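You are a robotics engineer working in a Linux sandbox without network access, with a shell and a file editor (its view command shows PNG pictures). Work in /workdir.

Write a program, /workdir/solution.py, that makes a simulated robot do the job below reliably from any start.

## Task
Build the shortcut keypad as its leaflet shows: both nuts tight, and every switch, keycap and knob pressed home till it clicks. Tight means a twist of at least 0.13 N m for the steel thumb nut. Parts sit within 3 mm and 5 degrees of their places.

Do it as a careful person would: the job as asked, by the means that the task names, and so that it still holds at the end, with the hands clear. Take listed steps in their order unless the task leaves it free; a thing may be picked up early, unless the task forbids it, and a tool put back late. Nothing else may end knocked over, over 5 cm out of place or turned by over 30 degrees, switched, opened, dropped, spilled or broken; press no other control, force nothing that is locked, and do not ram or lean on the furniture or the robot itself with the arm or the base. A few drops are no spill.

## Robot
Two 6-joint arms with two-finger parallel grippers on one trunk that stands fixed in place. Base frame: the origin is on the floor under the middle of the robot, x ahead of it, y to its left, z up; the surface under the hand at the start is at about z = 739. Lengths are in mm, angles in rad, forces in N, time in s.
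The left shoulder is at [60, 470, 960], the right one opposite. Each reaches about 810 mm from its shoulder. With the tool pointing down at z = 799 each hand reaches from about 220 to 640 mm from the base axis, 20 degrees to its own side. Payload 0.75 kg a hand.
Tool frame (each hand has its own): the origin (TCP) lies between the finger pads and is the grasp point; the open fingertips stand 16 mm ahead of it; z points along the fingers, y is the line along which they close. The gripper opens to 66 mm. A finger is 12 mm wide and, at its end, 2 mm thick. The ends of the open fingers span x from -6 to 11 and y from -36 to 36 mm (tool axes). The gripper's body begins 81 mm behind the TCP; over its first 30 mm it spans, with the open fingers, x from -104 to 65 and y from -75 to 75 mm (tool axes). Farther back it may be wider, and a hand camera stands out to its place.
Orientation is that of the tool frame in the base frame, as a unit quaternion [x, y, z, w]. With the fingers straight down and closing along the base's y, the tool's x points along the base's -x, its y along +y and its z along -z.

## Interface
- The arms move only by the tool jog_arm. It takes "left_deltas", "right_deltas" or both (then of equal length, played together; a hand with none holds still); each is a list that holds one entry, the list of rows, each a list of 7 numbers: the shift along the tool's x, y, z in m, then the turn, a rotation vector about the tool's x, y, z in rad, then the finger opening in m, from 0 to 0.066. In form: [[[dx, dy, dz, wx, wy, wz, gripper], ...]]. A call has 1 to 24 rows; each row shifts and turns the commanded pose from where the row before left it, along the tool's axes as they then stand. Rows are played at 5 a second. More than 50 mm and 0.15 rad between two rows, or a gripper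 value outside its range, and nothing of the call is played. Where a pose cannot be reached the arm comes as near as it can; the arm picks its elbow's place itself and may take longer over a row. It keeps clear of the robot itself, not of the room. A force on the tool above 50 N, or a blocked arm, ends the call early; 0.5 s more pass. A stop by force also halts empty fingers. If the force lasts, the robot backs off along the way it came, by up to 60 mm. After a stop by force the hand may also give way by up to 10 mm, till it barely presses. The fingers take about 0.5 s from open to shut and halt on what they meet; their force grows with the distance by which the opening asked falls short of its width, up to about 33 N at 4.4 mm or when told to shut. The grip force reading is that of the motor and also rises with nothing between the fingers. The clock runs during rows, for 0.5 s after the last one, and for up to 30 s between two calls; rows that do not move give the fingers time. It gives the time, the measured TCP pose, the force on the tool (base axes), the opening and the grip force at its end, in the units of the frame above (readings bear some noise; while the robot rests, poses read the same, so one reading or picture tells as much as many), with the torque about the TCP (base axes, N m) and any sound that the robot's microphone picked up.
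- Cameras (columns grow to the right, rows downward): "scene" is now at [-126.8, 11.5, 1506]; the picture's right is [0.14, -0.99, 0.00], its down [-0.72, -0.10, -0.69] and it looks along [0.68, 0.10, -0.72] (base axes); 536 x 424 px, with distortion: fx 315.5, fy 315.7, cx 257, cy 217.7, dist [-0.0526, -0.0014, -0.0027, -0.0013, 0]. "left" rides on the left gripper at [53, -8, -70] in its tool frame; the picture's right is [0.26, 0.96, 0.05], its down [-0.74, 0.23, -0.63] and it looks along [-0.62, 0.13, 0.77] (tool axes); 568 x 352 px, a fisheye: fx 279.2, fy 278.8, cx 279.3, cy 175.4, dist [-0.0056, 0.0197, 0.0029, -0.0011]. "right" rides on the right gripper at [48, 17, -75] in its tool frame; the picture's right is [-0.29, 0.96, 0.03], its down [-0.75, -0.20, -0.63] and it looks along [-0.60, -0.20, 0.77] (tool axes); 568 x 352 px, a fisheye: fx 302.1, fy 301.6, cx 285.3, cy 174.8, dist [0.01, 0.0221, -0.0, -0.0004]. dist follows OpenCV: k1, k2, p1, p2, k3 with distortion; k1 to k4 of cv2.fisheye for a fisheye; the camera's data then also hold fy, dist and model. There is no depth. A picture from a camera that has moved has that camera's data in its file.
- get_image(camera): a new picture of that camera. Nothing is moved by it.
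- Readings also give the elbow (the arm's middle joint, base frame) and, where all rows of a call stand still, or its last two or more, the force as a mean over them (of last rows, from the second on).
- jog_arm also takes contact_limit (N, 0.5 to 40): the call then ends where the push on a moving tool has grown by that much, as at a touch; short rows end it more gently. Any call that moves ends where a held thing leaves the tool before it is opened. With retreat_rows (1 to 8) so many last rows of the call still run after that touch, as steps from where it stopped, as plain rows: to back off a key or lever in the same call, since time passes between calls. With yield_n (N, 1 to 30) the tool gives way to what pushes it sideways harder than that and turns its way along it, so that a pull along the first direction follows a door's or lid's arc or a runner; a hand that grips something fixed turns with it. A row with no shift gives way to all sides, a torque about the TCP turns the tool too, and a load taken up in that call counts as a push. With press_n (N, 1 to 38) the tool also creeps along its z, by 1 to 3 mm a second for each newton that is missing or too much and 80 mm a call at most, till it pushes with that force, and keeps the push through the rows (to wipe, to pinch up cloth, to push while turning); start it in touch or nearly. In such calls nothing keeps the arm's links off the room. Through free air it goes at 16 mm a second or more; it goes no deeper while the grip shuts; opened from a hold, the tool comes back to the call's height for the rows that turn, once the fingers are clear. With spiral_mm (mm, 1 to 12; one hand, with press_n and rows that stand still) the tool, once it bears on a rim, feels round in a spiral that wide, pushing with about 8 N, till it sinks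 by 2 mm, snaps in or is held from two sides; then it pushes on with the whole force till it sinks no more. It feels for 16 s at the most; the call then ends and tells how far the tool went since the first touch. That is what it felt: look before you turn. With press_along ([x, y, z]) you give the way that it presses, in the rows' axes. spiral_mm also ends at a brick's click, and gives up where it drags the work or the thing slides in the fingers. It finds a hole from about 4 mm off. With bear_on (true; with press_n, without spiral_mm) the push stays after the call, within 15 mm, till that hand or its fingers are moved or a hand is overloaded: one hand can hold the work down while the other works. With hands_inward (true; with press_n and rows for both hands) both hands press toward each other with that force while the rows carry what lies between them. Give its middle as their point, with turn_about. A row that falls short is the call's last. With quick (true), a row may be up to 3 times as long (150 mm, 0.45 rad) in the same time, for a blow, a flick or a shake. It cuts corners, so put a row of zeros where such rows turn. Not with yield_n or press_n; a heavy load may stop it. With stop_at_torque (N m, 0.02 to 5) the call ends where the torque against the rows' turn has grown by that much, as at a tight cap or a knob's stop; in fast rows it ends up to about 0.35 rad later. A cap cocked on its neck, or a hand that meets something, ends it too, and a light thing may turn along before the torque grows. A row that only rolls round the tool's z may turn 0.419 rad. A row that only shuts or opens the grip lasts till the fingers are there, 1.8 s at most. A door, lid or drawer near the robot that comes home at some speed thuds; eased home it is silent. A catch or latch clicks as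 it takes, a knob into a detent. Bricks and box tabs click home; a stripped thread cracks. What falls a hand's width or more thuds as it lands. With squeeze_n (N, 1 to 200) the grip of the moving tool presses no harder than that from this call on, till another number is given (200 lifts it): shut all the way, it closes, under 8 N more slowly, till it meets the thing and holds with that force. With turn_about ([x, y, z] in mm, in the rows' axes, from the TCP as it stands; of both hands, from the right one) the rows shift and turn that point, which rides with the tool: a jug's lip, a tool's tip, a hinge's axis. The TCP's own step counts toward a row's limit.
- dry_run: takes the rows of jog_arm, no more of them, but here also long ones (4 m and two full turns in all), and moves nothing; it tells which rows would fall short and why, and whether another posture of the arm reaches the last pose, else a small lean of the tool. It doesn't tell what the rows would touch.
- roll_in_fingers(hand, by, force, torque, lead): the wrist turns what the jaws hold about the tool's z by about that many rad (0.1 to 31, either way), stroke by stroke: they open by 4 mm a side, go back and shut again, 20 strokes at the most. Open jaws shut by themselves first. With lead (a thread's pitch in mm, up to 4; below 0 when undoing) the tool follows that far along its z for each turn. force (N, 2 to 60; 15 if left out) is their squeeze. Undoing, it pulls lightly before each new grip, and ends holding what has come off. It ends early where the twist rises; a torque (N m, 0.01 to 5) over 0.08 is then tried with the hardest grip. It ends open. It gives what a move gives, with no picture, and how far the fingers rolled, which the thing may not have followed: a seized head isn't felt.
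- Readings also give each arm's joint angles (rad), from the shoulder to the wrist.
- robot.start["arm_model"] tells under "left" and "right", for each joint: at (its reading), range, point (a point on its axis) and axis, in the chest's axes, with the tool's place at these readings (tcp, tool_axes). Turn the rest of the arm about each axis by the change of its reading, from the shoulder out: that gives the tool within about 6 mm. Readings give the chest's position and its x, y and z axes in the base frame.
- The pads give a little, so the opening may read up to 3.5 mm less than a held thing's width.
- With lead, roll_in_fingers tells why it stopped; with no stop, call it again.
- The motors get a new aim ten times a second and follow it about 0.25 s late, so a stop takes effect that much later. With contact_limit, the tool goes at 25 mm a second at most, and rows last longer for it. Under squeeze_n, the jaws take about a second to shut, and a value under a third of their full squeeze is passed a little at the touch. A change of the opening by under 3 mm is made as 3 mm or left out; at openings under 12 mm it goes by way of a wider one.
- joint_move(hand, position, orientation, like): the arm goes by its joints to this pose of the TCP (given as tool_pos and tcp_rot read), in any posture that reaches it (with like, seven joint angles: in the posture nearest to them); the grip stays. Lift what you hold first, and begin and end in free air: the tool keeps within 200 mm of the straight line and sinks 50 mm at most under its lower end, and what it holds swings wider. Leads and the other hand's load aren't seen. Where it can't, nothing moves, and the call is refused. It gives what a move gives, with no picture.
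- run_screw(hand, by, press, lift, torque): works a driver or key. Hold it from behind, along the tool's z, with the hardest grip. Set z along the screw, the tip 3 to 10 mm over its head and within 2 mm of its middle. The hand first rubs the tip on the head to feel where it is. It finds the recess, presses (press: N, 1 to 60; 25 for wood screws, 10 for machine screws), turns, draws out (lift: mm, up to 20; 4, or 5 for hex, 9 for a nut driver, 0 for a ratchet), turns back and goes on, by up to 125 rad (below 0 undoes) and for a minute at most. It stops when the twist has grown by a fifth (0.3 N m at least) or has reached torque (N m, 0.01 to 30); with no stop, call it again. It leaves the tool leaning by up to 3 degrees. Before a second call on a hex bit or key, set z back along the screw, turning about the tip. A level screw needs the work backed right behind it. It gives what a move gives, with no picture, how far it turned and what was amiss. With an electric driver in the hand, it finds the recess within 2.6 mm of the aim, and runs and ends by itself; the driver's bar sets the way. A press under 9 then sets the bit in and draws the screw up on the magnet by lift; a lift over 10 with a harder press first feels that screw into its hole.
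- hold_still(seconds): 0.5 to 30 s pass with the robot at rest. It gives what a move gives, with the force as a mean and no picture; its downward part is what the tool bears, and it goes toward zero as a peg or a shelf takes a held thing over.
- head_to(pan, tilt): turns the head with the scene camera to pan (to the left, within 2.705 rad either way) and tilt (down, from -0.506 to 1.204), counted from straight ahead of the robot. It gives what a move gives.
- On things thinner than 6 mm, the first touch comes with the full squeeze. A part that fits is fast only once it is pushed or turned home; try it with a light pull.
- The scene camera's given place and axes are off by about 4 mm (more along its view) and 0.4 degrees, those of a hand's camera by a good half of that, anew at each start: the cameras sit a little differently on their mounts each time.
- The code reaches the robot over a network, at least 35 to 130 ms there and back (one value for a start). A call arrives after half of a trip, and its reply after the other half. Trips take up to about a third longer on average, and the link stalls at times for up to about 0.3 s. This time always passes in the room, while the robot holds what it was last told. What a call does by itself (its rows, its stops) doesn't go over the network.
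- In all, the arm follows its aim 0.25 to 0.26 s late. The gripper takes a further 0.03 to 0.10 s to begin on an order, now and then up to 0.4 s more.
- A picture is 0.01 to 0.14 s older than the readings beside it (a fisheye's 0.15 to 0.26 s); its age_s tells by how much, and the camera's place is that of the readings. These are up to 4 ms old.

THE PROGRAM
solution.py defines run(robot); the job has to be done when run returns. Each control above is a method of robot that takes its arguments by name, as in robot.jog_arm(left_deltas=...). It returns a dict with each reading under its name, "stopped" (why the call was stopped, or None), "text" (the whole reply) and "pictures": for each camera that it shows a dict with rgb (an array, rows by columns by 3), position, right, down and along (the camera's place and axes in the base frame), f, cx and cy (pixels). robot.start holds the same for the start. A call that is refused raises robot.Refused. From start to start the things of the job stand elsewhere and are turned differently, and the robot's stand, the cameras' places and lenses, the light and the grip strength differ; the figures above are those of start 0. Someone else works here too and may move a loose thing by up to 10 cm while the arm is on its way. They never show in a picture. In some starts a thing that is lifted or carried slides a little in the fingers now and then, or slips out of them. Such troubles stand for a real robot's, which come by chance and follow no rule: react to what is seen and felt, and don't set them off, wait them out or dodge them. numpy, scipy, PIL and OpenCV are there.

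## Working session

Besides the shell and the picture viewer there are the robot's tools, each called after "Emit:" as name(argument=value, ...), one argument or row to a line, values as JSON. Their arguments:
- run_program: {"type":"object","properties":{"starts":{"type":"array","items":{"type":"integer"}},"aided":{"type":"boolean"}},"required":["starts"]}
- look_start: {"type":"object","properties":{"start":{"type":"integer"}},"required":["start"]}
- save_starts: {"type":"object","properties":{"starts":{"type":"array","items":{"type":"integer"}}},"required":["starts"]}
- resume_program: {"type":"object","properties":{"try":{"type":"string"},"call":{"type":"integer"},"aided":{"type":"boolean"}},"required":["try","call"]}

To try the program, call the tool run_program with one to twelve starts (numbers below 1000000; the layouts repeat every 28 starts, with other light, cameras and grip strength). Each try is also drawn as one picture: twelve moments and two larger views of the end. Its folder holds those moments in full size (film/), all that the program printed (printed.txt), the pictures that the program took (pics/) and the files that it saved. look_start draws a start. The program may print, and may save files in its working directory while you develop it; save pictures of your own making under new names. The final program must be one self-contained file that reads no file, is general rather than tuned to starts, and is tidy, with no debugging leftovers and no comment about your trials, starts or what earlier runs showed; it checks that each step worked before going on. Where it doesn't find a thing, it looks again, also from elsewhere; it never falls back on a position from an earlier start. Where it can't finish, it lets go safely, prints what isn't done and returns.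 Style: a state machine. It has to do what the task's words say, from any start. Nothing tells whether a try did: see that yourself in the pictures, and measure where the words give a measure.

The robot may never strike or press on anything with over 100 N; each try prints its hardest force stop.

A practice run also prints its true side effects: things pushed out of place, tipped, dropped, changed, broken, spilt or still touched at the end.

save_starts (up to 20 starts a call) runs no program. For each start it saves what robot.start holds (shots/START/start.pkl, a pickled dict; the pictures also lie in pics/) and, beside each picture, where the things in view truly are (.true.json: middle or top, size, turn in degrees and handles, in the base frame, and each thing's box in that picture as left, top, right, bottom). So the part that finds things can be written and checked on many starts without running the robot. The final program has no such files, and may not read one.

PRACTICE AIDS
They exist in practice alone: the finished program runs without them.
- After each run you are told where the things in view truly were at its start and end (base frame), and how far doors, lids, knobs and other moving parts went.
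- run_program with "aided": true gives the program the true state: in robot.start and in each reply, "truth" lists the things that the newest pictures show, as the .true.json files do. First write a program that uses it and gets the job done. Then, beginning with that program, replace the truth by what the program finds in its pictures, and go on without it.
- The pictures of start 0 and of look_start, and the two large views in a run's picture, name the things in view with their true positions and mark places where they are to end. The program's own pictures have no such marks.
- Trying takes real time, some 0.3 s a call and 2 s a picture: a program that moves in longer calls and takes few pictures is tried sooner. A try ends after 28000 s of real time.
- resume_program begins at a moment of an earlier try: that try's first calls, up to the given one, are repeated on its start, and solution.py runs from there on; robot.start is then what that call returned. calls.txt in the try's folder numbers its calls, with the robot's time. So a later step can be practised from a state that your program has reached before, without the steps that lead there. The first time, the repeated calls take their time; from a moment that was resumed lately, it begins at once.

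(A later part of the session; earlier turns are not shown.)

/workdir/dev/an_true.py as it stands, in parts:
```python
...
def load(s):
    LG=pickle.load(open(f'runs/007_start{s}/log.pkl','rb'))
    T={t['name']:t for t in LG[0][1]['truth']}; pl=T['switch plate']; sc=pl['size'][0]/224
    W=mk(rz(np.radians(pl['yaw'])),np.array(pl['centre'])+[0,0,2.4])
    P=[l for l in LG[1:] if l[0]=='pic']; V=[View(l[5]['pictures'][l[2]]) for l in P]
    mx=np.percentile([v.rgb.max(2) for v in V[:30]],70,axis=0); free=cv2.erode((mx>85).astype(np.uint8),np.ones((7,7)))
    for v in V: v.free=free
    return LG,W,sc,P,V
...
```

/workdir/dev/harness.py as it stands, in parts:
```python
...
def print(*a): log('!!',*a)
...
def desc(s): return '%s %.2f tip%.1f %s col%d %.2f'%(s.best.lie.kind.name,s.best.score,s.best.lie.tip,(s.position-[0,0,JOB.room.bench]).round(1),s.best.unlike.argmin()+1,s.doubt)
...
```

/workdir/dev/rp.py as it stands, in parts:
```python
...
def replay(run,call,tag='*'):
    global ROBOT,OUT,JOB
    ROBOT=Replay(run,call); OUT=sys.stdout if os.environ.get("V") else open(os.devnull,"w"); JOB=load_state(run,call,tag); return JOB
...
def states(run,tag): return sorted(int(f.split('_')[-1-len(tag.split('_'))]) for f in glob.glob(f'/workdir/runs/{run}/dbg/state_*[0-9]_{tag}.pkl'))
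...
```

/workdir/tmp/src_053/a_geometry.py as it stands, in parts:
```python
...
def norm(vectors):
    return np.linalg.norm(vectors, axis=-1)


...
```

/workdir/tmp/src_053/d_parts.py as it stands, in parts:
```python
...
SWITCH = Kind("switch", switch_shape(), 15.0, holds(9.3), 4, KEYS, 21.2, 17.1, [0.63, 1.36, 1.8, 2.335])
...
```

```bash
cd /workdir && cat src/b_arm.py | sed -n 1,365p
```

```text
# ---------------------------------------------------------------- estimation

class Estimate:
    """One Kalman filter for the parts' scale, the arms' errors and the things' poses."""

    def __init__(self):
        self.covariance = np.zeros((0, 0))
        self.owners = []
        self.scale = 0.97
        self.block = self.add(self, [0.04])

    def add(self, owner, sigmas):
        self.covariance = block_diag(self.covariance, np.diag(np.square(sigmas)))
        self.owners.append(owner)
        return np.arange(len(self.covariance) - len(sigmas), len(self.covariance))

    def correct(self, change):
        self.scale *= 1 + change[0]

    def loosen(self, block, sigmas, kept=1.0):
        """Keeps only a share of what ties these values to the rest, and adds doubt to them."""
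        self.covariance[block] *= kept
        self.covariance[:, block] *= kept
        self.covariance[block, block] += np.square(sigmas)

    def spread(self, jacobian):
        return jacobian @ self.covariance @ jacobian.T

    def update(self, jacobian, missing, before, after):
        """Brings a function of the state to a measured value, as its covariance shrinks from before to after."""
        gain = np.linalg.solve(before, jacobian @ self.covariance).T
        self.covariance -= gain @ (before - after) @ gain.T
        self.covariance = (self.covariance + self.covariance.T) / 2
        for _ in range(2):
            change = gain @ missing()
            for owner in self.owners:
                owner.correct(change[owner.block])


# ---------------------------------------------------------------- arms

JOINTS = [0, 1, 3, 4, 5, 6]
UPPER_ARM, FOREARM = 305.9, 300.0
WRIST = 200.0          # from the wrist's centre to the TCP
REACH = 594.0          # from the shoulder to the wrist's centre, with the elbow still bent
LOWEST_ELBOW = 53.0    # over the shoulder, near the end of that joint
ROLL = 2.5             # how far the last joint is turned either way
WIDE = 66.0
PINCH = np.array([3.8, 0.0, 15.7])     # midway between the fingertips, in the tool's frame


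class Trouble(Exception):
    """A step did not work out; the state machine decides how to go on."""


class Chain:
    """The kinematics of one arm."""

    def __init__(self, model, chest):
        self.zero = np.array(model["at"])[JOINTS]
        self.limits = (np.array(model["range"])[JOINTS] + [0.005, -0.005]).T
        self.points = np.array(model["point"])[JOINTS] + chest
        self.axes = unit(np.array(model["axis"])[JOINTS])
        self.tool = pose(Rotation.from_matrix(np.array(model["tool_axes"]).T).as_matrix(), model["tcp"] + chest)
        self.shoulder = self.points[1]
        self.sign = np.sign(self.shoulder[1])
        self.reach = REACH

    def forward(self, joints):
        """The tool's pose and its Jacobian."""
        turn, shift = np.eye(3), np.zeros(3)
        axes, points = np.empty((6, 3)), np.empty((6, 3))
        for i in range(6):
            axes[i], points[i] = turn @ self.axes[i], turn @ self.points[i] + shift
            turn = turn @ rot(self.axes[i] * (joints[i] - self.zero[i]))
            shift = points[i] - turn @ self.points[i]
        tool = pose(turn, shift) @ self.tool
        return tool, np.vstack([np.cross(axes, tool[:3, 3] - points).T, axes.T])

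    def solve(self, target, joints):
        """The joint angles for a pose, starting from the given ones."""
        weights = np.array([1, 1, 1, WRIST, WRIST, WRIST])
        for _ in range(40):
            tool, jacobian = self.forward(joints)
            error = weights * np.r_[target[:3, 3] - tool[:3, 3], rotvec(target[:3, :3] @ tool[:3, :3].T)]
            if np.abs(error).max() < 0.01:
                break
            jacobian = jacobian * weights[:, None]
            step = np.linalg.solve(jacobian.T @ jacobian + 4 * np.eye(6), jacobian.T @ error)
            joints = joints + step * min(1.0, 0.4 / np.abs(step).max())
        return joints

    def to_wrist(self, tool):
        return tool[:3, 3] - WRIST * tool[:3, 2] - self.shoulder

    def unfold(self, tool):
        """A pose's swing from straight down, the bearing of its wrist, and its yaw counted from that bearing."""
        swing, bearing = swing_between(-UP, tool[:3, 2]), heading(self.to_wrist(tool))
        return swing, bearing, wrap(heading(-rot(-swing) @ tool[:3, 0]) - bearing)

    def between(self, start, end, step, ease=False):
        """Poses along the straight line, turning the way round that the wrist allows."""
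        ends = []
        for tool in (start, end):
            swing, bearing, roll = self.unfold(tool)
            ends.append(np.r_[tool[:3, 3], swing, bearing + roll])
        change = ends[1] - ends[0]
        length, left, stride = max(norm(change[:3]), 250 * norm(change[3:]), 1e-6), [0.0], 1.5 if ease else step
        while left[-1] + 1.2 * min(stride, step) < length:
            left.append(left[-1] + min(stride, step))
            stride *= 2.4
        return [pose(rot(at[3:6]) @ hand(at[6]), at[:3]) for at in ends[1] - np.outer(left[::-1], change / length)]

    def pulled_in(self, tool):
        """The pose, shifted level toward the shoulder if it is too far out."""
        wrist = self.to_wrist(tool)
        excess = norm(wrist[:2]) - np.sqrt((self.reach + 3) ** 2 - wrist[2] ** 2)
        return shifted(tool, -unit(wrist * [1, 1, 0]) * max(excess, 0))

    def strain(self, tool):
        """How awkward a pose is for the arm: 0 at ease, infinite out of reach."""
        wrist = self.to_wrist(tool)
        length, bearing = norm(wrist), heading(wrist)
        if length > self.reach or norm(wrist[:2]) < 150 or abs(bearing) > 1.7:
            return np.inf
        dip = np.arccos((FOREARM ** 2 + length ** 2 - UPPER_ARM ** 2) / (2 * FOREARM * length)) - np.arcsin(wrist[2] / length)
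        elbow = wrist[2] + FOREARM * np.sin(dip) - LOWEST_ELBOW
        on_forearm = (rot_z(bearing) @ rot([0, dip, 0])).T @ tool[:3, :3]
        twist, roll = heading(-on_forearm[:0:-1, 2]), heading(-on_forearm[0])
        if not 0.35 < np.arccos(on_forearm[0, 2]) < 2.05 or abs(twist) > 1.4 or abs(roll) > 2.8 or elbow < 0:
            return np.inf
        return (max(0.0, length + 45 - self.reach) / 60) ** 2 + 0.02 * abs(roll) + max(0.0, 0.4 - elbow / 30)


class Arm:
    """One arm, steered by its true pose. Its joints stick, so the command has to lead them by their slack."""

    SLACK = np.array([2.6, 5.1, 4.2, 1.3, 3.1, 2.4]) * 1e-3
    DROOP = np.array([0.0, 27.6, 9.7, 75.0, 41.0, 0.0]) * 1e-3
    STIFFNESS = np.array([43, 265, 380, 110, 170, 40]) * 1e3       # N mm a radian
    TRIMMING = [1, 3, 4, 5]        # the joints that make small corrections
    FOLDING = np.array([0, -0.5, 1, 0, -0.5, 0])       # how they go with the elbow when the wrist comes nearer
    OFFSET, SAG, DRIFT, MOUNT = np.arange(24).reshape(4, 6)
    DOUBT = np.r_[np.array([20, 20, 20, 50, 35, 45, 0, 10, 6, 45, 22, 0, 0.6, 0.6, 0.8, 1.5, 1.2, 1.2]) * 1e-3,
                  2.0, 2.0, 3.0, 0.004, 0.004, 0.004]

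    def __init__(self, robot, side, estimate):
        self.robot, self.side, self.estimate = robot, side, estimate
        self.chain = Chain(robot.start["arm_model"][side], np.round(robot.start["chest position"]))
        self.errors = np.zeros(24)
        self.block = estimate.add(self, self.DOUBT)
        self.clicked, self.partner = False, None
        self.note(robot.start)
        self.bracket = inverse(self.read_pose) @ camera_pose(robot.start["pictures"][side])
        self.believe(self.joints - 0.75 * self.droop(self.joints))
        self.last_seen_from = self.joints
        self.opening = WIDE

    def correct(self, change):
        self.errors = self.errors + change
        self.chain.reach = REACH - 60 * self.errors[2]

    def note(self, reply):
        side = self.side
        self.reply = reply
        self.read_pose = pose(Rotation.from_quat(reply[side + "_tcp_rot"]).as_matrix(), reply[side + "_tool_pos"])
        self.joints = self.chain.solve(self.read_pose, np.array(reply[side + "_joint angles"])[JOINTS])
        self.gap = reply[side + "_finger_gap"]
        self.twist = -self.read_pose[:3, 2] @ reply[side + "_torque"]
        self.force = norm(reply[side + "_contact_force"])
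        self.clicked |= any(sound in str(reply.get("heard")) for sound in ("snap", "click"))

    def note_picture(self, picture):
        """The small errors that depend on the posture fade as the arm moves on."""
        self.joints = self.chain.solve(camera_pose(picture) @ inverse(self.bracket), self.joints)
        kept = np.exp(-0.005 - norm(self.joints - self.last_seen_from) / 0.8)
        self.errors[self.DRIFT] *= kept
        self.estimate.loosen(self.block[self.DRIFT], self.DOUBT[self.DRIFT] * np.sqrt(1 - kept ** 2), kept)
        self.last_seen_from = self.joints

    def levers(self, joints):
        """How much the hand's weight bears on each joint."""
        tool, motion = self.chain.forward(joints)
        return -(motion[2] - 0.74 * WRIST * np.cross(motion[3:].T, tool[:3, 2])[:, 2]) / 500

    def joint_error(self, joints):
        return self.errors[self.OFFSET] + self.errors[self.DRIFT] + self.errors[self.SAG] * self.levers(joints)

    def true_forward(self, joints):
        return self.chain.forward(joints + self.joint_error(joints))

    @property
    def tool(self):
        return self.true_forward(self.joints)[0]

    @property
    def mount(self):
        return self.bracket @ small_pose(self.errors[self.MOUNT])

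    def droop(self, joints):
        return self.DROOP * self.levers(joints)

    def aim_for(self, joints, lead):
        """The aim that draws the joints to these angles; lead is 1 or -1 for a joint that has to move that way."""
        droop = self.droop(joints)
        return joints - droop + np.clip(lead, -1, 1) * (self.SLACK + 0.56 * np.abs(droop))

    def believe(self, aim, learning=0.2):
        """The robot doesn't tell its commanded pose; this sets where it is taken to be."""
        self.aim, self.learning = aim.clip(*self.chain.limits), learning
        self.command = self.chain.forward(self.aim)[0]

    def rows_to(self, aim, opening):
        """The rows that bring the command to these joint angles."""
        moves, aim = aim is not self.aim, aim.clip(*self.chain.limits)
        step = pose_vector(inverse(self.command) @ self.chain.forward(aim)[0]) * moves
        if norm(step[:3]) > 48 or norm(step[3:]) > 0.145:
            return self.rows_to((self.aim + aim) / 2, opening) + self.rows_to(aim, opening)
        step = np.r_[step[:3].round(1), step[3:].round(4)]
        self.command, self.aim, self.opening = self.command @ small_pose(step), aim, float(np.clip(opening, 0, WIDE))
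        return [[*(step[:3] / 1000).tolist(), *step[3:].tolist(), self.opening / 1000]]

    def jog(self, rows, partner_rows=None, squeeze=200):
        """After a stop, or where a row fell short, the robot has set its command anew."""
        moving = {self: rows, self.partner: partner_rows}
        try:
            reply = self.robot.jog_arm(**{arm.side + "_deltas": [own] for arm, own in moving.items() if own}, squeeze_n=squeeze)
        except self.robot.Refused as refusal:
            reply = {**self.reply, "stopped": str(refusal)}
        for arm, own in moving.items():
            arm.note(reply)
            if reply["stopped"] or own and "out of reach" in reply["text"]:
                arm.believe(arm.joints - 0.5 * arm.droop(arm.joints), 1.0)
        if reply["stopped"]:
            raise Trouble(f"the {self.side} arm was stopped: {reply['stopped']}")

    def play(self, aims, opening=None):
        opening, aims = self.opening if opening is None else opening, list(aims)
        while aims:
            rows = []
            while aims and len(rows) <= 20:
                rows += self.rows_to(aims.pop(0), opening)
            self.jog(rows)

    @property
    def roll_left(self):
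        """How far the tool can still roll clockwise."""
        return ROLL + self.chain.sign * self.joints[5]

    def roll(self, angle):
        """Rolls the tool about its z, which the last joint does alone."""
        count = max(1, int(np.ceil(abs(angle) / 0.41)))
        turn = round(angle / count, 4)
        self.believe(self.chain.solve(self.command @ pose(rot_z(count * turn)),
                                      self.aim - np.eye(6)[5] * self.chain.sign * count * turn), self.learning)
        self.jog([[0, 0, 0, 0, 0, turn, self.opening / 1000]] * count)

    def aims_along(self, tools):
        """The aims that lead the tool through these poses, and the joint angles that it should end at."""
        joints, aims, lead = self.joints, [], np.zeros(6)
        for tool in tools:
            true = self.chain.solve(self.chain.pulled_in(tool), joints + self.joint_error(joints))
            last, joints = joints, true - self.joint_error(true)
            lead = np.clip(lead + (joints - last) / 0.002, -1, 1)
            aims.append(self.aim_for(joints, lead))
        return aims + aims[-1:], joints

    def move(self, *targets, step=30.0, opening=None, free=True):
        """Goes through the poses on straight lines. In free air, what the joints end up short by is learnt."""
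        aims, joints = self.aims_along(tool for start, end in zip((self.tool, *targets), targets)
                                       for tool in self.chain.between(start, end, step, end is targets[-1]))
        self.play(aims, opening)
        if free:
            self.believe(self.aim + self.learning * np.clip(self.joints - joints, -0.03, 0.03))

    def miss(self, target, point):
        """How far a point of the tool is from where the target pose has it, and the turn about z that is missing."""
        tool = self.tool
        return np.r_[apply(target, point) - apply(tool, point), rotvec(target[:3, :3] @ tool[:3, :3].T)[2]]

    def motion(self, point):
        """The Jacobian of a point of the tool."""
        tool, motion = self.true_forward(self.joints)
        motion[:3] += np.cross(motion[3:].T, tool[:3, :3] @ point).T
        return motion

    def trim(self, point):
        """The joint steps that make up for each part of a miss."""
        steps = np.zeros((6, 4))
        steps[self.TRIMMING] = np.linalg.inv(self.motion(point)[[0, 1, 2, 5]][:, self.TRIMMING])
        return steps

    def settle(self, target, point=PINCH, aside=0.7, height=1.0, tries=6, across=np.inf):
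        """Trims the pose with as few joints as will do. Across is the line along which the fingers close."""
        for _ in range(tries):
            if norm(swing_between(self.tool[:3, 2], target[:3, 2])) > 0.03:
                self.move(target, step=6)
            miss = self.miss(target, point)
            if norm(miss[:2]) < aside and abs(miss[2]) < height and abs(miss[:2] @ target[:2, 1]) < across:
                return True
            miss[2] *= abs(miss[2]) > 0.7 * height
            step = self.trim(point) @ miss
            step[1] *= miss[2] != 0
            wanted = self.joints + step
            self.play([self.aim_for(wanted, step / [1, 5e-4, 1, 2e-3, 2e-3, 2e-3])] * 2)
            error = self.joints - wanted
            self.believe(self.aim + 0.3 * error * (np.abs(step) > 5e-4) + error[2] * self.FOLDING)
        return False

    def bearing_down(self, target, point, force):
        """The aim with which a point of the tool, at its place in the target pose, pushes straight down."""
        joints = self.joints + self.trim(point) @ self.miss(target, point)
        torques = -self.motion(point)[2] * force
        return self.aim_for(joints, torques / 200) + torques / self.STIFFNESS

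    def press(self, point, *forces):
        self.play([self.bearing_down(self.tool, point, force) for force in (*forces, forces[-1])])

    def peck(self, target, point, lift):
        """Lifts a point of the tool over its place in the target pose and lets it sink through there, barely pushing."""
        joints = self.joints + self.trim(point) @ self.miss(raised(target, lift), point)
        above = self.aim_for(joints, (joints - self.joints) / 0.002)
        heights = [*np.arange(lift - 1, -3, -1.0), -3, -3]
        self.play([above, above] + [self.bearing_down(raised(target, z), point, 0.5 + 0.5 * (z < -1.5)) for z in heights])

    def feel_about(self, target, point, depth, zigzag, sweep, roll=0.0):
        """Bears lightly on a rim and moves the wrist to and fro, so that a point of the tool finds its hole."""
        trim = self.trim(point)
        joints = self.joints + trim @ self.miss(target, point)
        middle = self.aim_for(joints, np.eye(6)[1]) + [0, -trim[1, 2] * depth, 0.001 * depth, 0, 0, 0]
        strokes = [middle + [0, 0, 0, sweep * along, zigzag * (-1) ** i, roll * along]
                   for i, along in enumerate(np.linspace(-1, 1, 9))]
        self.play([*np.repeat([middle, *strokes], 2, 0), middle])

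    def rub(self, point, tools, force):
        """Goes through the poses while a point of the tool pushes down."""
        self.play(self.aims_along(tools)[0] - self.motion(point)[2] * force / self.STIFFNESS)

    def rock(self, point, tilt, force):
        """Leans the tool all round on a point of it, while that pushes down."""
        start = self.tool
        swings = [tilt * np.clip(3.5 - abs(angle - 3.5), 0, 0.7) / 0.7 * rot_z(1.15 * angle)[0] for angle in np.arange(0, 7.1, 0.35)]
        tools = [placed(rot(swing) @ start[:3, :3], point, apply(start, point)) for swing in swings]
        self.rub(point, [tool for tool in tools if self.chain.strain(tool) < np.inf or tool is tools[-1]], force)

    def grip(self, opening):
        self.play([self.aim], opening)
        return self.gap

    def release(self):
        """Eases the grip before it opens, or the pads would flick a light thing over."""
        opening = self.gap + 7
        self.jog(self.rows_to(self.aim, self.opening) * 2, squeeze=1)
        self.jog(self.rows_to(self.aim, opening), squeeze=1)


def camera_pose(picture):
    axes = np.stack([picture["right"], picture["down"], picture["along"]], 1)
    return pose(Rotation.from_matrix(axes).as_matrix(), picture["position"])
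```

```bash
cd /workdir && cat dev/harness.py; cat dev/rp.py; cat dev/insp.py; grep -n "^def \|^class " src/a_geometry.py src/c_shapes.py
```

```text
# ---- dev harness (after rec.py)
import builtins, traceback
OUT=None; ROBOT=None
def log(*a):
    builtins.print(ROBOT.n,'t%.0f'%ROBOT.t,*a,file=OUT,flush=True)
def print(*a): log('!!',*a)
_KINDS={k.name:k for k in BOARDS+SMALL_PARTS}
class _P(pickle.Pickler):
    def persistent_id(s,o):
        if o is ROBOT: return ('robot',)
        if isinstance(o,Kind): return ('kind',o.name)
        if isinstance(o,Lie): return ('lie',o.kind.name,o.kind.lies.index(o))
        if isinstance(o,State): return ('state',o.name)
        if isinstance(o,(Fit,View)): return ('none',)
        if isinstance(o,type) and globals().get(o.__name__) is o and o.__module__==Rec.__module__: return ('g',o.__name__)
        return None
class _U(pickle.Unpickler):
    def persistent_load(s,p): return {'robot':lambda:ROBOT,'kind':lambda:_KINDS[p[1]],'lie':lambda:_KINDS[p[1]].lies[p[2]],'state':lambda:State[p[1]],'none':lambda:None,'g':lambda:globals()[p[1]]}[p[0]]()
import gzip
def save_state(obj,tag=''):
    with gzip.open('dbg/state_%d_%s.pkl'%(ROBOT.n,tag),'wb',1) as f: _P(f).dump(obj)
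def load_state(run,call,tag='*'):
    import glob
    if ROBOT: ROBOT.n=call
    return _U(gzip.open(sorted(glob.glob(f'/workdir/runs/{run}/dbg/state_{call}_{tag}.pkl'),key=os.path.getmtime)[0],'rb')).load()
def begin(robot):
    global OUT,ROBOT
    OUT=open('out.txt','w'); ROBOT=Rec(robot); os.makedirs('dbg',exist_ok=True); return ROBOT
DEG=np.array([1,1,1,57.3,57.3,57.3])
def tru(name,near=None):
    c=[t for t in ROBOT.truth or [] if name in t['name']]
    if near is not None: c=sorted((t for t in c if norm(np.array(t['centre'])-near)<40),key=lambda t:norm(np.array(t['centre'])-near))
    return c[0] if c else None
def true_pose(t): return level([*t['centre'][:2],t['foot_top_z'][0]],np.radians(t['yaw']))
def brief(t): return t and '| %s %d %d z%d yaw%d tilt%d'%(t['name'][:9],*t['centre'][:2],t['foot_top_z'][0]-(tru('keypad base') or t)['foot_top_z'][0],t['yaw'],t['tilt'])
def _wrap(cls,name,after):
    f=getattr(cls,name)
    def g(self,*a,**k):
        r=f(self,*a,**k)
        if ROBOT: after(self,r,*a,**k)
        return r
    setattr(cls,name,g)
def _fit(self,f,view):
    nm='keypad' if self is JOB.keypad else 'tips' if not self.of_kit else 'part' if self is JOB.cell.part else 'board'
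    if f.support>0:
        if JOB.state.name not in ('LOOK_ROUND','SURVEY') and (f.support<0.5 or f.surprise>2.5): log('   fit',nm,'s%.2f v%.2f m%.1f'%(f.support,f.in_view,f.surprise),(f.change*DEG).round(1))
        ROBOT.put('fit',{'n':ROBOT.n,'name':nm,'s':f.support},(view.pixels(apply(f.pose,f.points)).astype(np.float32),f.hits.astype(np.float32)))
_wrap(Thing,'fit',_fit)
def _move(self,r,*t,**k):
    m=self.miss(t[-1],PINCH)
    if JOB.state and norm(m[:3])>4 and JOB.state.name not in ('LOOK_ROUND','SURVEY','FIND') or norm(m[:3])>12: log('   move',self.side,t[-1][:3,3].round(),'miss',m[:3].round(1))
_wrap(Arm,'move',_move)
_wrap(Arm,'settle',lambda s,r,t,point=PINCH,*a,**k:r or log('   unsettled',s.miss(t,point)))
_wrap(Arm,'grip',lambda s,r,o:o==0 and JOB.state.name!='TIGHTEN' and log('   gap',r))
_wrap(Arm,'press',lambda s,r,p,*f:log('   press',f[-1],where(),s.reply[s.side+'_contact_force']))
_wrap(Arm,'roll',lambda s,r,a:s.twist>0.1 and log('   twist q%.2f %.3f gap %.1f'%(s.joints[5],s.twist,s.gap)))
def where():
    j=JOB; k=j.keypad
    return (pose_vector(inverse(k.at(*j.step.place)@j.target)@j.thing.pose)*DEG/[1,1,k.scale,1,1,1]).round(1)
def _work(self,r,arm,held=None,k=1):
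    if held:
        j=JOB; t=tru({'switch':'key switch'}.get(j.step.kind.name,j.step.kind.name),held.pose[:3,3])
        log('  at',where(),*([(apply(inverse(j.keypad.at(*s)),held.at(*s)[:3,3])/held.scale).round(1) for s in STUDS] if j.step.kind in BOARDS else []),brief(t))
_wrap(Cell,'look_at_work',_work)
def desc(s): return '%s %.2f tip%.1f %s col%d %.2f'%(s.best.lie.kind.name,s.best.score,s.best.lie.tip,(s.position-[0,0,JOB.room.bench]).round(1),s.best.unlike.argmin()+1,s.doubt)
_wrap(Cell,'inspect',lambda c,s,*a:log('  inspect',desc(s)))
def instrument(job,until=None):
    global JOB
    JOB=job
    for st in State:
        def make(f,st):
            def g(self):
                if st.name in ('CHOOSE','PLAN','CARRY','SEAT','THREAD','START_THREAD','TIGHTEN','PUSH_HOME','PRESS','SLIDE','RECOVER','SURVEY','SET_DOWN','CHECK','DRAG'): save_state(self,st.name)
                u=until and until(self)
                if isinstance(u,State): return u
                if u or os.path.exists('/workdir/STOP'): return None
                if st.name not in ('CHOOSE','PLAN','TICK_OFF'): log(st.name,self.step,'cpu%.0f'%time.process_time())
                try: r=f(self)
                finally:
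                    if st.name=='CHECK': log('  sits',(pose_vector(inverse(self.keypad.at(*self.step.place))@self.thing.pose)*DEG/[1,1,self.keypad.scale,1,1,1]).round(1),brief(tru(self.step.kind.name.replace('switch','key switch') if self.step.kind is SWITCH else self.step.kind.name,self.thing.pose[:3,3])))
                if st.name=='PLAN' and r==State.PICK:
                    P=self.thing.pose@self.grasp
                    log('PLAN',self.arm.side,'direct' if self.direct else 'via %s'%self.target[:2,3].round(),'lean %.2f'%np.arcsin(-P[2,0]),'at',P[:3,3].round(),'hind %.2f'%self.room.hindrance(P,hand_points(opening_for(self.step.kind))))
                if st.name=='SURVEY':
                    L=self.loose_parts(); log(' parts',len(L),'of',len(self.cell.sightings),'missing',[str(s) for s in self.steps if s.kind in SMALL_PARTS and s not in L],'worst %.2f'%max([0]+[v.unlike(s) for s,v in L.items()]),'scale %.3f'%self.keypad.scale)
                if st.name=='TICK_OFF' and self.step.setbacks>0.6: log('!! done',self.step,self.step.setbacks)
                if st.name=='MAKE_ROOM': log(' keypad',self.keypad.pose[:2,3].round(),'->',self.goal[:2,3].round())
                return r
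            return g
        setattr(Job,st.name.lower(),make(getattr(Job,st.name.lower()),st))
def drive(job,until=None):
    instrument(job,until)
    try: job.run()
    except Exception: log('!! CRASH',traceback.format_exc())
    log('END')
def resume(robot,run,call,tag='*'):
    robot=begin(robot); job=load_state(run,call,tag)
    for a in job.cell.arms: c=a.clicked; a.note(robot.start); a.clicked=c
    return job
Arm.clicked=False
Thing.last_seen=None; Step.pushes=0
# offline replay: feeds recorded replies to a saved job state (valid while the calls' kinds stay the same)
exec(open('/workdir/dev/off.py').read())
for _f in ('rec','harness'): exec(compile(open(f'/workdir/dev/{_f}.py').read(),_f,'exec'))
class Done(Exception): pass
_RECS={}
def calls_of(run):
    if run not in _RECS: _RECS.clear(); _RECS[run]={r['n']:(n,kw,r) for n,kw,r in load_rec(run,False) if isinstance(r,dict)}
    return _RECS[run]
class Replay:
    class Refused(Exception): pass
    def __init__(s,run,n): s.C=calls_of(run); s.n=n; s.t=0; s.truth=None; s.fits=[]
    def put(s,name,kw,r): s.fits.append((kw,r))
    def __getattr__(s,name):
        if name.startswith('__'): raise AttributeError(name)
        def f(**kw):
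            s.n+=1; n,_,r=s.C[s.n]
            if n!=name: raise Done((s.n,n,name))
            s.t=r.get('t',s.t); s.truth=r.get('truth') or s.truth
            return {**r,'pictures':{k:{**c,'rgb':cv2.imdecode(c['png'],1)} for k,c in r['pictures'].items()}}
        return f
def replay(run,call,tag='*'):
    global ROBOT,OUT,JOB
    ROBOT=Replay(run,call); OUT=sys.stdout if os.environ.get("V") else open(os.devnull,"w"); JOB=load_state(run,call,tag); return JOB
def view_at(job,n):
    C=ROBOT.C; arm=next(a for a in job.cell.arms if a.side==C[n][1]['camera']); m=max(k for k in C if k<n and C[k][0]=='jog_arm')
    arm.note(C[m][2]); ROBOT.n=n-1; return job.cell.look(arm)
def states(run,tag): return sorted(int(f.split('_')[-1-len(tag.split('_'))]) for f in glob.glob(f'/workdir/runs/{run}/dbg/state_*[0-9]_{tag}.pkl'))
def survey_views(run,k=0):
    a=states(run,'SURVEY')[k]; b=min(n for n in states(run,'CHOOSE') if n>a); j=replay(run,b,'CHOOSE'); C=ROBOT.C
    V=[]
    for n in range(a+1,b+1):
        if C[n][0]=='get_image': V.append(view_at(j,n)); V[-1].n=n
    return j,V
def upgrade(j):
    r=j.room
    if getattr(r,'modem',None) is None: r.note_leaflet(r.leaflet,r.leaflet_width)
    return j
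Thing.last_seen=None; Step.pushes=0
# re-evaluates recorded inspections: insp.py run nviews calls...
exec(open('/workdir/dev/rp.py').read())
import re
run=sys.argv[1]; nv=int(sys.argv[2]); L=open(f'/workdir/runs/{run}/out.txt').read().split('\n')
want=set(map(int,sys.argv[3:]))
for l in L:
    m=re.match(r'(\d+) .*inspect (\D+) \S+ tip\S+ \[(.*?)\]',l)
    if not m or want and int(m.group(1)) not in want: continue
    n=int(m.group(1)); p=np.array(m.group(3).split(),float)
    f=sorted((int(os.path.basename(f).split('_')[1]),f) for f in glob.glob(f'/workdir/runs/{run}/dbg/state_*.pkl'))
    k=min([a for a,_ in f if a>=n] or [f[-1][0]]); j=upgrade(replay(run,k)); C=ROBOT.C
    ns=[k for k in sorted(C) if k<=n and C[k][0]=='get_image'][-nv:]
    V=[view_at(j,k) for k in ns]
    t0=time.time(); s=Sighting(V,np.r_[p[:2],j.room.bench+(SWITCH.home if j.cell.covers(j.keypad,p+[0,0,j.room.bench]) else 0)],j.keypad.scale,j.cell.palettes,True,True)
    ts=[t for k in range(n-4,n+8) if k in C for t in C[k][2].get('truth') or [] if norm(np.array(t['centre'][:2])-p[:2])<18 and t['size'][0]<25]
    B=next(t for t in C[0][2]['truth'] if t['name']=='keypad base')['foot_top_z'][0]
    builtins.print(l[l.index('inspect')+8:],'=>',desc(s),'tilt %.0f'%np.degrees(tilt_of(s.best.frame)),ts and (ts[0]['name'][:8],ts[0]['foot_top_z'][0]-B,ts[0]['tilt']),n,'%.1fs'%(time.time()-t0))
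src/a_geometry.py:20:def rot(vector):
src/a_geometry.py:24:def rot_z(angle):
src/a_geometry.py:28:def rotvec(matrix):
src/a_geometry.py:36:def pose(rotation=None, position=(0, 0, 0)):
src/a_geometry.py:44:def small_pose(six):
src/a_geometry.py:48:def pose_vector(frame):
src/a_geometry.py:52:def inverse(frame):
src/a_geometry.py:56:def apply(frame, points):
src/a_geometry.py:60:def shifted(frame, shift):
src/a_geometry.py:64:def raised(frame, height):
src/a_geometry.py:68:def resized(frame, factor):
src/a_geometry.py:72:def turned(frame, count):
src/a_geometry.py:77:def norm(vectors):
src/a_geometry.py:81:def unit(vectors):
src/a_geometry.py:85:def wrap(angle, period=2 * np.pi):
src/a_geometry.py:89:def heading(vector):
src/a_geometry.py:93:def yaw_of(frame):
src/a_geometry.py:97:def tilt_of(frame):
src/a_geometry.py:101:def level(position, yaw):
src/a_geometry.py:105:def hand(yaw, lean=0.0):
src/a_geometry.py:110:def placed(rotation, own_point, point):
src/a_geometry.py:115:def swing_between(first, second):
src/a_geometry.py:119:def spaced(limit, step):
src/a_geometry.py:123:def cheapest(options):
src/a_geometry.py:128:def derivative(function, steps):
src/c_shapes.py:3:class Shape:
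src/c_shapes.py:51:def union(*shapes):
src/c_shapes.py:56:def edges(starts, ends, faces, step, solids=()):
src/c_shapes.py:63:def solid(*rings, step=1.2):
src/c_shapes.py:77:def mark(ring, step=1.2):
src/c_shapes.py:82:def oblong(length, width, z, x=0.0, y=0.0):
src/c_shapes.py:86:def square(width, z, x=0.0, y=0.0):
src/c_shapes.py:90:def circle(diameter, z, x=0.0, y=0.0, corners=12):
src/c_shapes.py:95:def cylinder(diameter, bottom, top, x=0.0, y=0.0, corners=12, step=2.5):
```

```bash
cd /workdir && cat dev/w.sh; grep -n '!!' runs/053_start59/out.txt | head -50; dev/w.sh 053_start59 780 1000 | cut -c1-150 | head -70
```

```text
#!/bin/bash
# w.sh run from to [grep -v]
awk -v a=$2 -v b=$3 '$1>=a && $1<=b' /workdir/runs/$1/out.txt | sed 's/  */ /g; s/ cpu[0-9]*//; s/\[ /[/g; s/ t[0-9]* / /' | grep -v "${4:-CARRY\|PICK\|move }" | cut -c1-120
183:697 t1121 !! switch 2: it did not click
198:722 t1158 !! switch 2: it did not click
228:788 t1277 !! done switch 2 2.5
281:1348 t2368 !! SKIP switch 3
315:1418 t2519 !! switch 5: ## DROP
348:1683 t3048 !! switch 5: the hand does not get down to it
371:1910 t3454 !! SKIP switch 5
465:2084 t3776 !! keycap 2: ## DROP
511:2342 t4262 !! keycap 2: it did not click
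525:2370 t4300 !! keycap 2: it did not click
541:2516 t4559 !! SKIP keycap 2
621:2671 t4844 !! knob 1: ## DROP
647:2720 t4918 !! done knob 1 1
655:2740 t4951 !! knob 2: ## DROP
692:2875 t5193 !! done knob 2 3.0
784 press 8 [-0.3 -0.1 18.4 -0.8 0.3 -90.1] [1.2, 0.6, 13.8]
785 press 14 [-0.3 -0.1 18.4 -0.8 0.3 -90.1] [2.2, 0.7, 16.9]
786 >> heard: snap
786 press 20 [-0.3 -0.1 18.4 -0.8 0.3 -90.1] [5.2, 4.0, 19.1]
787 press 1.0 [-0.3 -0.1 18.4 -0.8 0.3 -90.1] [-0.8, -1.8, 9.5]
788 !! done switch 2 2.5
788 FIND switch 3
795 inspect thumb nut -0.90 tip0.0 [406.7 156.8 6.6] col1 4.13
795 SURVEY switch 3
847 parts 14 of 81 missing [] worst 1.30 scale 0.940
847 FIND switch 3
854 inspect thumb nut -0.09 tip0.0 [475.9 -39. 12.9] col1 2.37
854 SURVEY switch 3
907 parts 14 of 84 missing [] worst 1.29 scale 0.940
907 FIND switch 3
915 inspect thumb nut -0.24 tip1.6 [633.3 -81.1 -1.4] col1 2.25
915 SURVEY switch 3
967 parts 14 of 96 missing [] worst 1.17 scale 0.940
967 FIND switch 3
974 inspect thumb nut 0.09 tip1.6 [523.5 -497.8 -2. ] col1 2.24
980 inspect switch -0.33 tip0.0 [494.4 -281.8 -2.3] col1 2.61
988 inspect thumb nut -0.60 tip1.6 [692.2 443.8 10.3] col1 3.35
995 inspect thumb nut -0.38 tip1.6 [477.8 70. 0.5] col1 2.92
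```

```bash
cd /workdir && grep -n "parts \|inspect switch\|inspect keycap" runs/053_start59/out.txt | cut -c1-110 | head -30; cat dev/where.py; cat dev/show.py | head -30; python3 - <<'E'
import json,glob
for s in (3,31,59):
    for f in glob.glob(f'/workdir/shots/{s}/pics/*scene*.true.json'):
        t=json.load(open(f)); t=t if isinstance(t,list) else t.get('things',t)
        print(s,[(x['name'][:14],[round(v) for v in x['centre']]) for x in t if 'switch' in x['name']])
E
```

```text
3:93 t154  parts 18 of 71 missing [] worst 0.46 scale 0.941
43:229 t376  parts 18 of 67 missing [] worst 0.80 scale 0.941
106:553 t871   inspect switch 0.93 tip0.0 [282.7 366.8   0.2] col1 0.22
113:580 t918   inspect switch 0.89 tip0.0 [374.3 -46.    1. ] col1 0.05
115:586 t931   inspect switch 0.88 tip0.0 [374.4 -45.9   1.3] col1 0.06
135:619 t987   inspect switch 0.67 tip0.0 [498.9 127.6   0.7] col2 0.40
142:642 t1026   inspect switch 0.64 tip0.0 [373.4 -46.3   0.8] col2 0.56
144:648 t1040   inspect switch 0.56 tip0.0 [373.5 -46.4   1.1] col2 0.70
200:734 t1175   inspect switch 0.67 tip0.0 [481.  -80.   19.7] col2 0.41
202:740 t1188   inspect switch 0.69 tip0.0 [481.5 -79.9  19.6] col2 0.35
232:847 t1355  parts 14 of 81 missing [] worst 1.30 scale 0.940
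236:907 t1475  parts 14 of 84 missing [] worst 1.29 scale 0.940
240:967 t1588  parts 14 of 96 missing [] worst 1.17 scale 0.940
243:980 t1644   inspect switch -0.33 tip0.0 [ 494.4 -281.8   -2.3] col1 2.61
249:1059 t1768  parts 14 of 81 missing [] worst 0.97 scale 0.940
251:1068 t1814   inspect switch -0.22 tip0.6 [ 213.9 -539.4   -9.5] col7 2.82
256:1105 t1896   inspect switch 0.31 tip0.0 [ 194.5 -392.4    2.2] col7 1.62
258:1157 t1963  parts 14 of 90 missing [] worst 1.23 scale 0.940
262:1179 t2046   inspect switch -0.09 tip1.8 [477.4  31.5  11.4] col7 2.33
267:1194 t2079   inspect switch -0.57 tip0.0 [ 214.7 -186.3   -4.8] col7 3.91
271:1256 t2181  parts 14 of 94 missing [] worst 1.45 scale 0.940
280:1348 t2368  parts 14 of 95 missing [] worst 0.89 scale 0.940
283:1354 t2408   inspect switch 0.82 tip0.0 [275.5 131.3   1.7] col4 0.19
309:1406 t2500   inspect switch 0.74 tip0.0 [383.5 290.2   0.2] col5 0.32
318:1433 t2547   inspect switch 0.04 tip2.3 [471.8 -15.3  20.2] col5 1.59
323:1499 t2645  parts 10 of 99 missing ['switch 5'] worst 0.39 scale 0.940
326:1551 t2742  parts 11 of 104 missing [] worst 0.87 scale 0.940
333:1638 t2930  parts 11 of 99 missing [] worst 0.99 scale 0.940
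336:1653 t2990   inspect switch 0.73 tip0.0 [625.8 337.6  -0.5] col6 0.31
338:1668 t3024   inspect switch 0.29 tip2.3 [474.2 -11.5  20.6] col5 1.10
# where.py run : things whose true place jumps between pictures
import sys; sys.path.insert(0,'/workdir/dev')
from lib import *
last=None; run,name=sys.argv[1:3]
for n,kw,r in load_rec(run,False):
    if isinstance(r,dict) and r.get('truth'):
        N=r['n']; s=[(t['name'],[int(v) for v in t['centre']],int(t['yaw']),int(t['tilt'])) for t in r['truth'] if name in t['name']]
        if s and (last is None or len(s)!=len(last) or max(np.abs(np.subtract(a[1],b[1])).max() for a,b in zip(s,last))>float((sys.argv+[8])[3])): print(N,s); last=s
print('last truth',N)
# usage: show.py run cols scale [crop x,y,r] n1 n2 ... | a-b  : pictures by call number with fits drawn
import sys; sys.path.insert(0,'/workdir/dev')
from lib import *
run,cols,k=sys.argv[1],int(sys.argv[2]),float(sys.argv[3]); args=sys.argv[4:]; crop=None; plain='plain' in args; args=[a for a in args if a!='plain']
if ',' in args[0]: crop=list(map(float,args.pop(0).split(',')))
want=set()
for a in args: want|=set(range(int(a.split('-')[0]),int(a.split('-')[-1])+1))
P={};F={}
for name,kw,r in load_rec(run,False):
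    if name=='get_image' and r['n'] in want: P[r['n']]=(kw['camera'],cv2.imdecode(r['pictures'][kw['camera']]['png'],1))
    if name=='fit' and kw['n'] in want and not plain: F.setdefault(kw['n'],[]).append((kw,r))
ims=[]
for n,(cam,rgb) in sorted(P.items()):
    dots=[]
    for kw,(u,h) in F.get(n,[]): dots+=[(u[h>0.4],(0,255,0)),(u[h<=0.4],(255,0,0))]
    if cam=='scene': rgb=cv2.resize(rgb,(568,449))[50:402][::-1,::-1]; dots=[]
    c,r=((284,176),(284,176)) if crop is None else ((568-crop[0],352-crop[1]),(crop[2],crop[-1]))
    ims.append(zoom(rgb,c,r,k,text=f'{n} {cam} '+' '.join('%s %.2f'%(kw['name'],kw['s']) for kw,_ in F.get(n,[])),dots=dots))
save('m.png',grid(ims,cols)); print(sorted(P))
3 [('switch plate', [315, -3, 738]), ('blue key switc', [282, 371, 734]), ('orange key swi', [498, 132, 734]), ('yellow key swi', [417, 172, 734]), ('green key swit', [275, 136, 734]), ('red key switch', [625, 341, 734]), ('white key swit', [508, 275, 740])]
31 [('switch plate', [315, -3, 738]), ('blue key switc', [282, 371, 734]), ('orange key swi', [498, 132, 734]), ('yellow key swi', [417, 172, 734]), ('green key swit', [275, 136, 734]), ('pink key switc', [383, 294, 734]), ('red key switch', [625, 341, 734]), ('white key swit', [508, 275, 740])]
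59 [('switch plate', [315, -3, 738]), ('blue key switc', [282, 371, 734]), ('orange key swi', [498, 132, 734]), ('yellow key swi', [417, 172, 734]), ('green key swit', [275, 136, 734]), ('pink key switc', [383, 294, 734]), ('white key swit', [508, 275, 740])]
```

```bash
cd /workdir && python3 dev/where.py 053_start59 "white key switch" | cut -c1-200 | head; cat > tmp/a.py <<'E'
exec(open('/workdir/dev/rp.py').read())
run='053_start59'
for n in states(run,'CHOOSE')[:14]:
    j=replay(run,n,'CHOOSE')
    c=[s for s in j.cell.sightings if norm(s.position[:2]-[508,272])<25]
    builtins.print(n,j.step,[desc(s) for s in c],[np.round(s.matches[SWITCH].score,2) for s in c])
E
python3 tmp/a.py
```

```text
0 [('white key switch', [508, 275, 740], -118, 0)]
1979 [('white key switch', [511, 274, 767], -116, 1)]
1981 [('white key switch', [471, 39, 785], 4, 2)]
1984 [('white key switch', [470, 41, 764], 4, 2)]
1986 [('white key switch', [467, 40, 755], 4, 1)]
last truth 2878
93 circuit board ['switch 0.68 tip0.0 [509.  271.5   5.5] col7 0.39', 'thumb nut 0.25 tip0.0 [521.6 252.   -3.5] col1 1.15'] [np.float64(0.68), np.float64(0.23)]
111 circuit board ['switch 0.68 tip0.0 [509.  271.5   5.5] col7 0.39', 'thumb nut 0.25 tip0.0 [521.6 252.   -3.5] col1 1.15'] [np.float64(0.68), np.float64(0.23)]
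144 circuit board ['switch 0.68 tip0.0 [509.  271.5   5.5] col7 0.39', 'thumb nut 0.25 tip0.0 [521.6 252.   -3.5] col1 1.15'] [np.float64(0.68), np.float64(0.23)]
229 switch plate ['switch 0.67 tip0.0 [508.9 271.7   5.4] col7 0.35', 'thumb nut 0.30 tip0.0 [520.1 250.3   4.6] col1 1.05'] [np.float64(0.67), np.float64(-0.06)]
263 thumb nut 1 ['switch 0.67 tip0.0 [508.9 271.7   5.4] col7 0.35', 'thumb nut 0.30 tip0.0 [520.1 250.3   4.6] col1 1.05'] [np.float64(0.67), np.float64(-0.06)]
403 thumb nut 1 ['switch 0.67 tip0.0 [508.9 271.7   5.4] col7 0.35', 'thumb nut 0.30 tip0.0 [520.1 250.3   4.6] col1 1.05'] [np.float64(0.67), np.float64(-0.06)]
547 thumb nut 2 ['switch 0.67 tip0.0 [508.9 271.7   5.4] col7 0.35', 'thumb nut 0.30 tip0.0 [520.1 250.3   4.6] col1 1.05'] [np.float64(0.67), np.float64(-0.06)]
580 switch 1 ['switch 0.67 tip0.0 [508.9 271.7   5.4] col7 0.35', 'thumb nut 0.30 tip0.0 [520.1 250.3   4.6] col1 1.05'] [np.float64(0.67), np.float64(-0.06)]
612 switch 1 ['switch 0.67 tip0.0 [508.9 271.7   5.4] col7 0.35', 'thumb nut 0.30 tip0.0 [520.1 250.3   4.6] col1 1.05'] [np.float64(0.67), np.float64(-0.06)]
642 switch 2 ['switch 0.67 tip0.0 [508.9 271.7   5.4] col7 0.35', 'thumb nut 0.30 tip0.0 [520.1 250.3   4.6] col1 1.05'] [np.float64(0.67), np.float64(-0.06)]
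734 switch 2 ['switch 0.67 tip0.0 [508.9 271.7   5.4] col7 0.35', 'thumb nut 0.30 tip0.0 [520.1 250.3   4.6] col1 1.05'] [np.float64(0.67), np.float64(-0.06)]
788 switch 2 ['switch 0.67 tip0.0 [508.9 271.7   5.4] col7 0.35', 'thumb nut 0.30 tip0.0 [520.1 250.3   4.6] col1 1.05'] [np.float64(0.67), np.float64(-0.06)]
847 switch 3 ['switch 0.68 tip0.0 [508.8 270.7   4.9] col7 0.43'] [np.float64(0.68)]
907 switch 3 ['switch 0.53 tip0.0 [508.7 273.    2.6] col7 0.61', 'thumb nut 0.29 tip1.6 [523.3 252.9  -3.3] col1 1.07'] [np.float64(0.53), np.float64(0.22)]
```

```bash
cd /workdir && dev/w.sh 053_start59 547 790 | cut -c1-130 | grep -v "press\|  fit" | head -64; python3 dev/where.py 053_start59 "yellow key switch" | cut -c1-200 | head
```

```text
547 fit part s0.47 v1.00 m2.4 [0.5 0.9 4.4 -0.4 0.4 -0. ]
547 sits [0.8 0.5 24.5 -1.4 -0.9 -0. ] | steel thu 442 67 z24 yaw121 tilt0
547 FIND switch 1
553 inspect switch 0.93 tip0.0 [282.7 366.8 0.2] col1 0.22
553 PLAN left via [374. -46.] lean 0.30 at [282. 369. 752.] hind 0.00
563 gap 13.3
565 at [-117.1 194.3 -745.4 0.4 0.7 64. ] | blue key 282 371 z26 yaw11 tilt1
565 SET_DOWN switch 1
568 at [-289.2 -191.1 -756.7 0.3 -0.1 -96.6] | blue key 372 -40 z14 yaw-150 tilt1
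580 inspect switch 0.89 tip0.0 [374.3 -46. 1. ] col1 0.05
580 FIND switch 1
586 inspect switch 0.88 tip0.0 [374.4 -45.9 1.3] col1 0.06
586 PLAN right direct lean 0.10 at [377. -44. 751.] hind 0.00
594 gap 13.3
596 fit part s0.48 v0.66 m1.3 [0.4 -0.1 -0.7 0.8 2.1 -0. ]
596 at [-109.8 61.1 25.8 0. 2.7 23.5] | blue key 372 -43 z25 yaw-150 tilt1
598 at [2. -1.4 45.5 -0.1 -0. 0.1] | blue key 489 -92 z44 yaw-173 tilt2
600 at [0.1 -0.2 29.8 -0. -0. 0. ] | blue key 487 -91 z29 yaw-174 tilt2
600 SEAT switch 1
602 at [-3.4 -0.1 21.6 -0. 1. 0. ] | blue key 483 -91 z22 yaw-174 tilt1
605 at [0. -0.5 19.4 -0.1 0.5 0.2] | blue key 486 -92 z20 yaw-174 tilt2
605 ROCK switch 1
607 PRESS switch 1
608 >> heard: snap
612 CHECK switch 1
612 sits [-0.6 1.9 17.2 0.3 1.1 -90.1] | blue key 485 -96 z17 yaw-174 tilt1
612 FIND switch 2
619 inspect switch 0.67 tip0.0 [498.9 127.6 0.7] col2 0.40
619 PLAN left via [374. -46.] lean 0.30 at [500. 126. 752.] hind 0.00
626 gap 12.6
628 at [-96.7 -144.1 -747.1 0.3 0.8 -90.7] | orange ke 496 132 z25 yaw-145 tilt1
628 SET_DOWN switch 2
630 at [-301.5 -211.7 -757.8 0.2 0.2 -96. ] | orange ke 371 -42 z13 yaw-150 tilt0
642 inspect switch 0.64 tip0.0 [373.4 -46.3 0.8] col2 0.56
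642 FIND switch 2
648 inspect switch 0.56 tip0.0 [373.5 -46.4 1.1] col2 0.70
648 PLAN right direct lean -0.10 at [377. -44. 751.] hind 0.00
650 fit part s0.42 v1.00 m0.3 [-0.5 0.4 2.2 0. 0. -0.3]
652 fit part s0.42 v1.00 m1.1 [-0.5 -0.3 0.8 -0. -0. -0.3]
655 fit part s0.43 v1.00 m1.9 [1.1 0.3 -1.6 0. -0. -0.1]
657 gap 13.3
659 fit part s0.48 v0.58 m1.4 [-0.5 -0.2 -0. 0.3 2.1 0.2]
659 at [107.6 -39.6 24.6 3.6 0.3 -156.3] | orange ke 372 -42 z25 yaw-151 tilt0
662 fit keypad s0.40 v0.90 m3.6 [-2.3 1.5 -0.1 0.1 0.1 -0.3]
662 at [-2.9 -2.7 49.1 -0.1 0.5 0.2] | orange ke 485 -69 z47 yaw6 tilt2
664 fit keypad s0.51 v0.86 m3.0 [-1.9 0.3 0.2 0. -0. -0.1]
664 at [-0. -2.1 28.7 0.2 -0. 0.2] | orange ke 482 -72 z28 yaw5 tilt3
664 SEAT switch 2
666 at [4.1 1.2 21.3 1.1 -1.1 -0.4] | orange ke 479 -75 z21 yaw5 tilt4
668 at [0.2 -0.1 19. 1. -0.1 -0. ] | orange ke 482 -74 z19 yaw5 tilt3
668 ROCK switch 2
669 PRESS switch 2
677 CHECK switch 2
682 fit keypad s0.53 v0.79 m3.1 [-1.8 0.7 0.6 0. 0. -0.5]
682 fit part s0.44 v1.00 m0.9 [-0.6 -1.3 -0.1 -0. 0.5 -0.4]
682 sits [-0.2 -0.1 19.6 -0.4 1.1 0.2] | orange ke 481 -75 z19 yaw5 tilt2
682 PUSH_HOME switch 2
697 !! switch 2: it did not click
697 RECOVER switch 2
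703 CHECK switch 2
707 fit part s0.52 v1.00 m3.4 [-1.1 0.6 0.2 -0.2 -0.2 -0.3]
707 sits [0.2 -0.9 19. -0.3 1. -0.5] | orange ke 481 -75 z20 yaw5 tilt2
707 PUSH_HOME switch 2
722 !! switch 2: it did not click
0 [('yellow key switch', [417, 172, 734], -31, 0)]
548 [('yellow key switch', [497, 170, 734], 167, 180)]
last truth 2878
```

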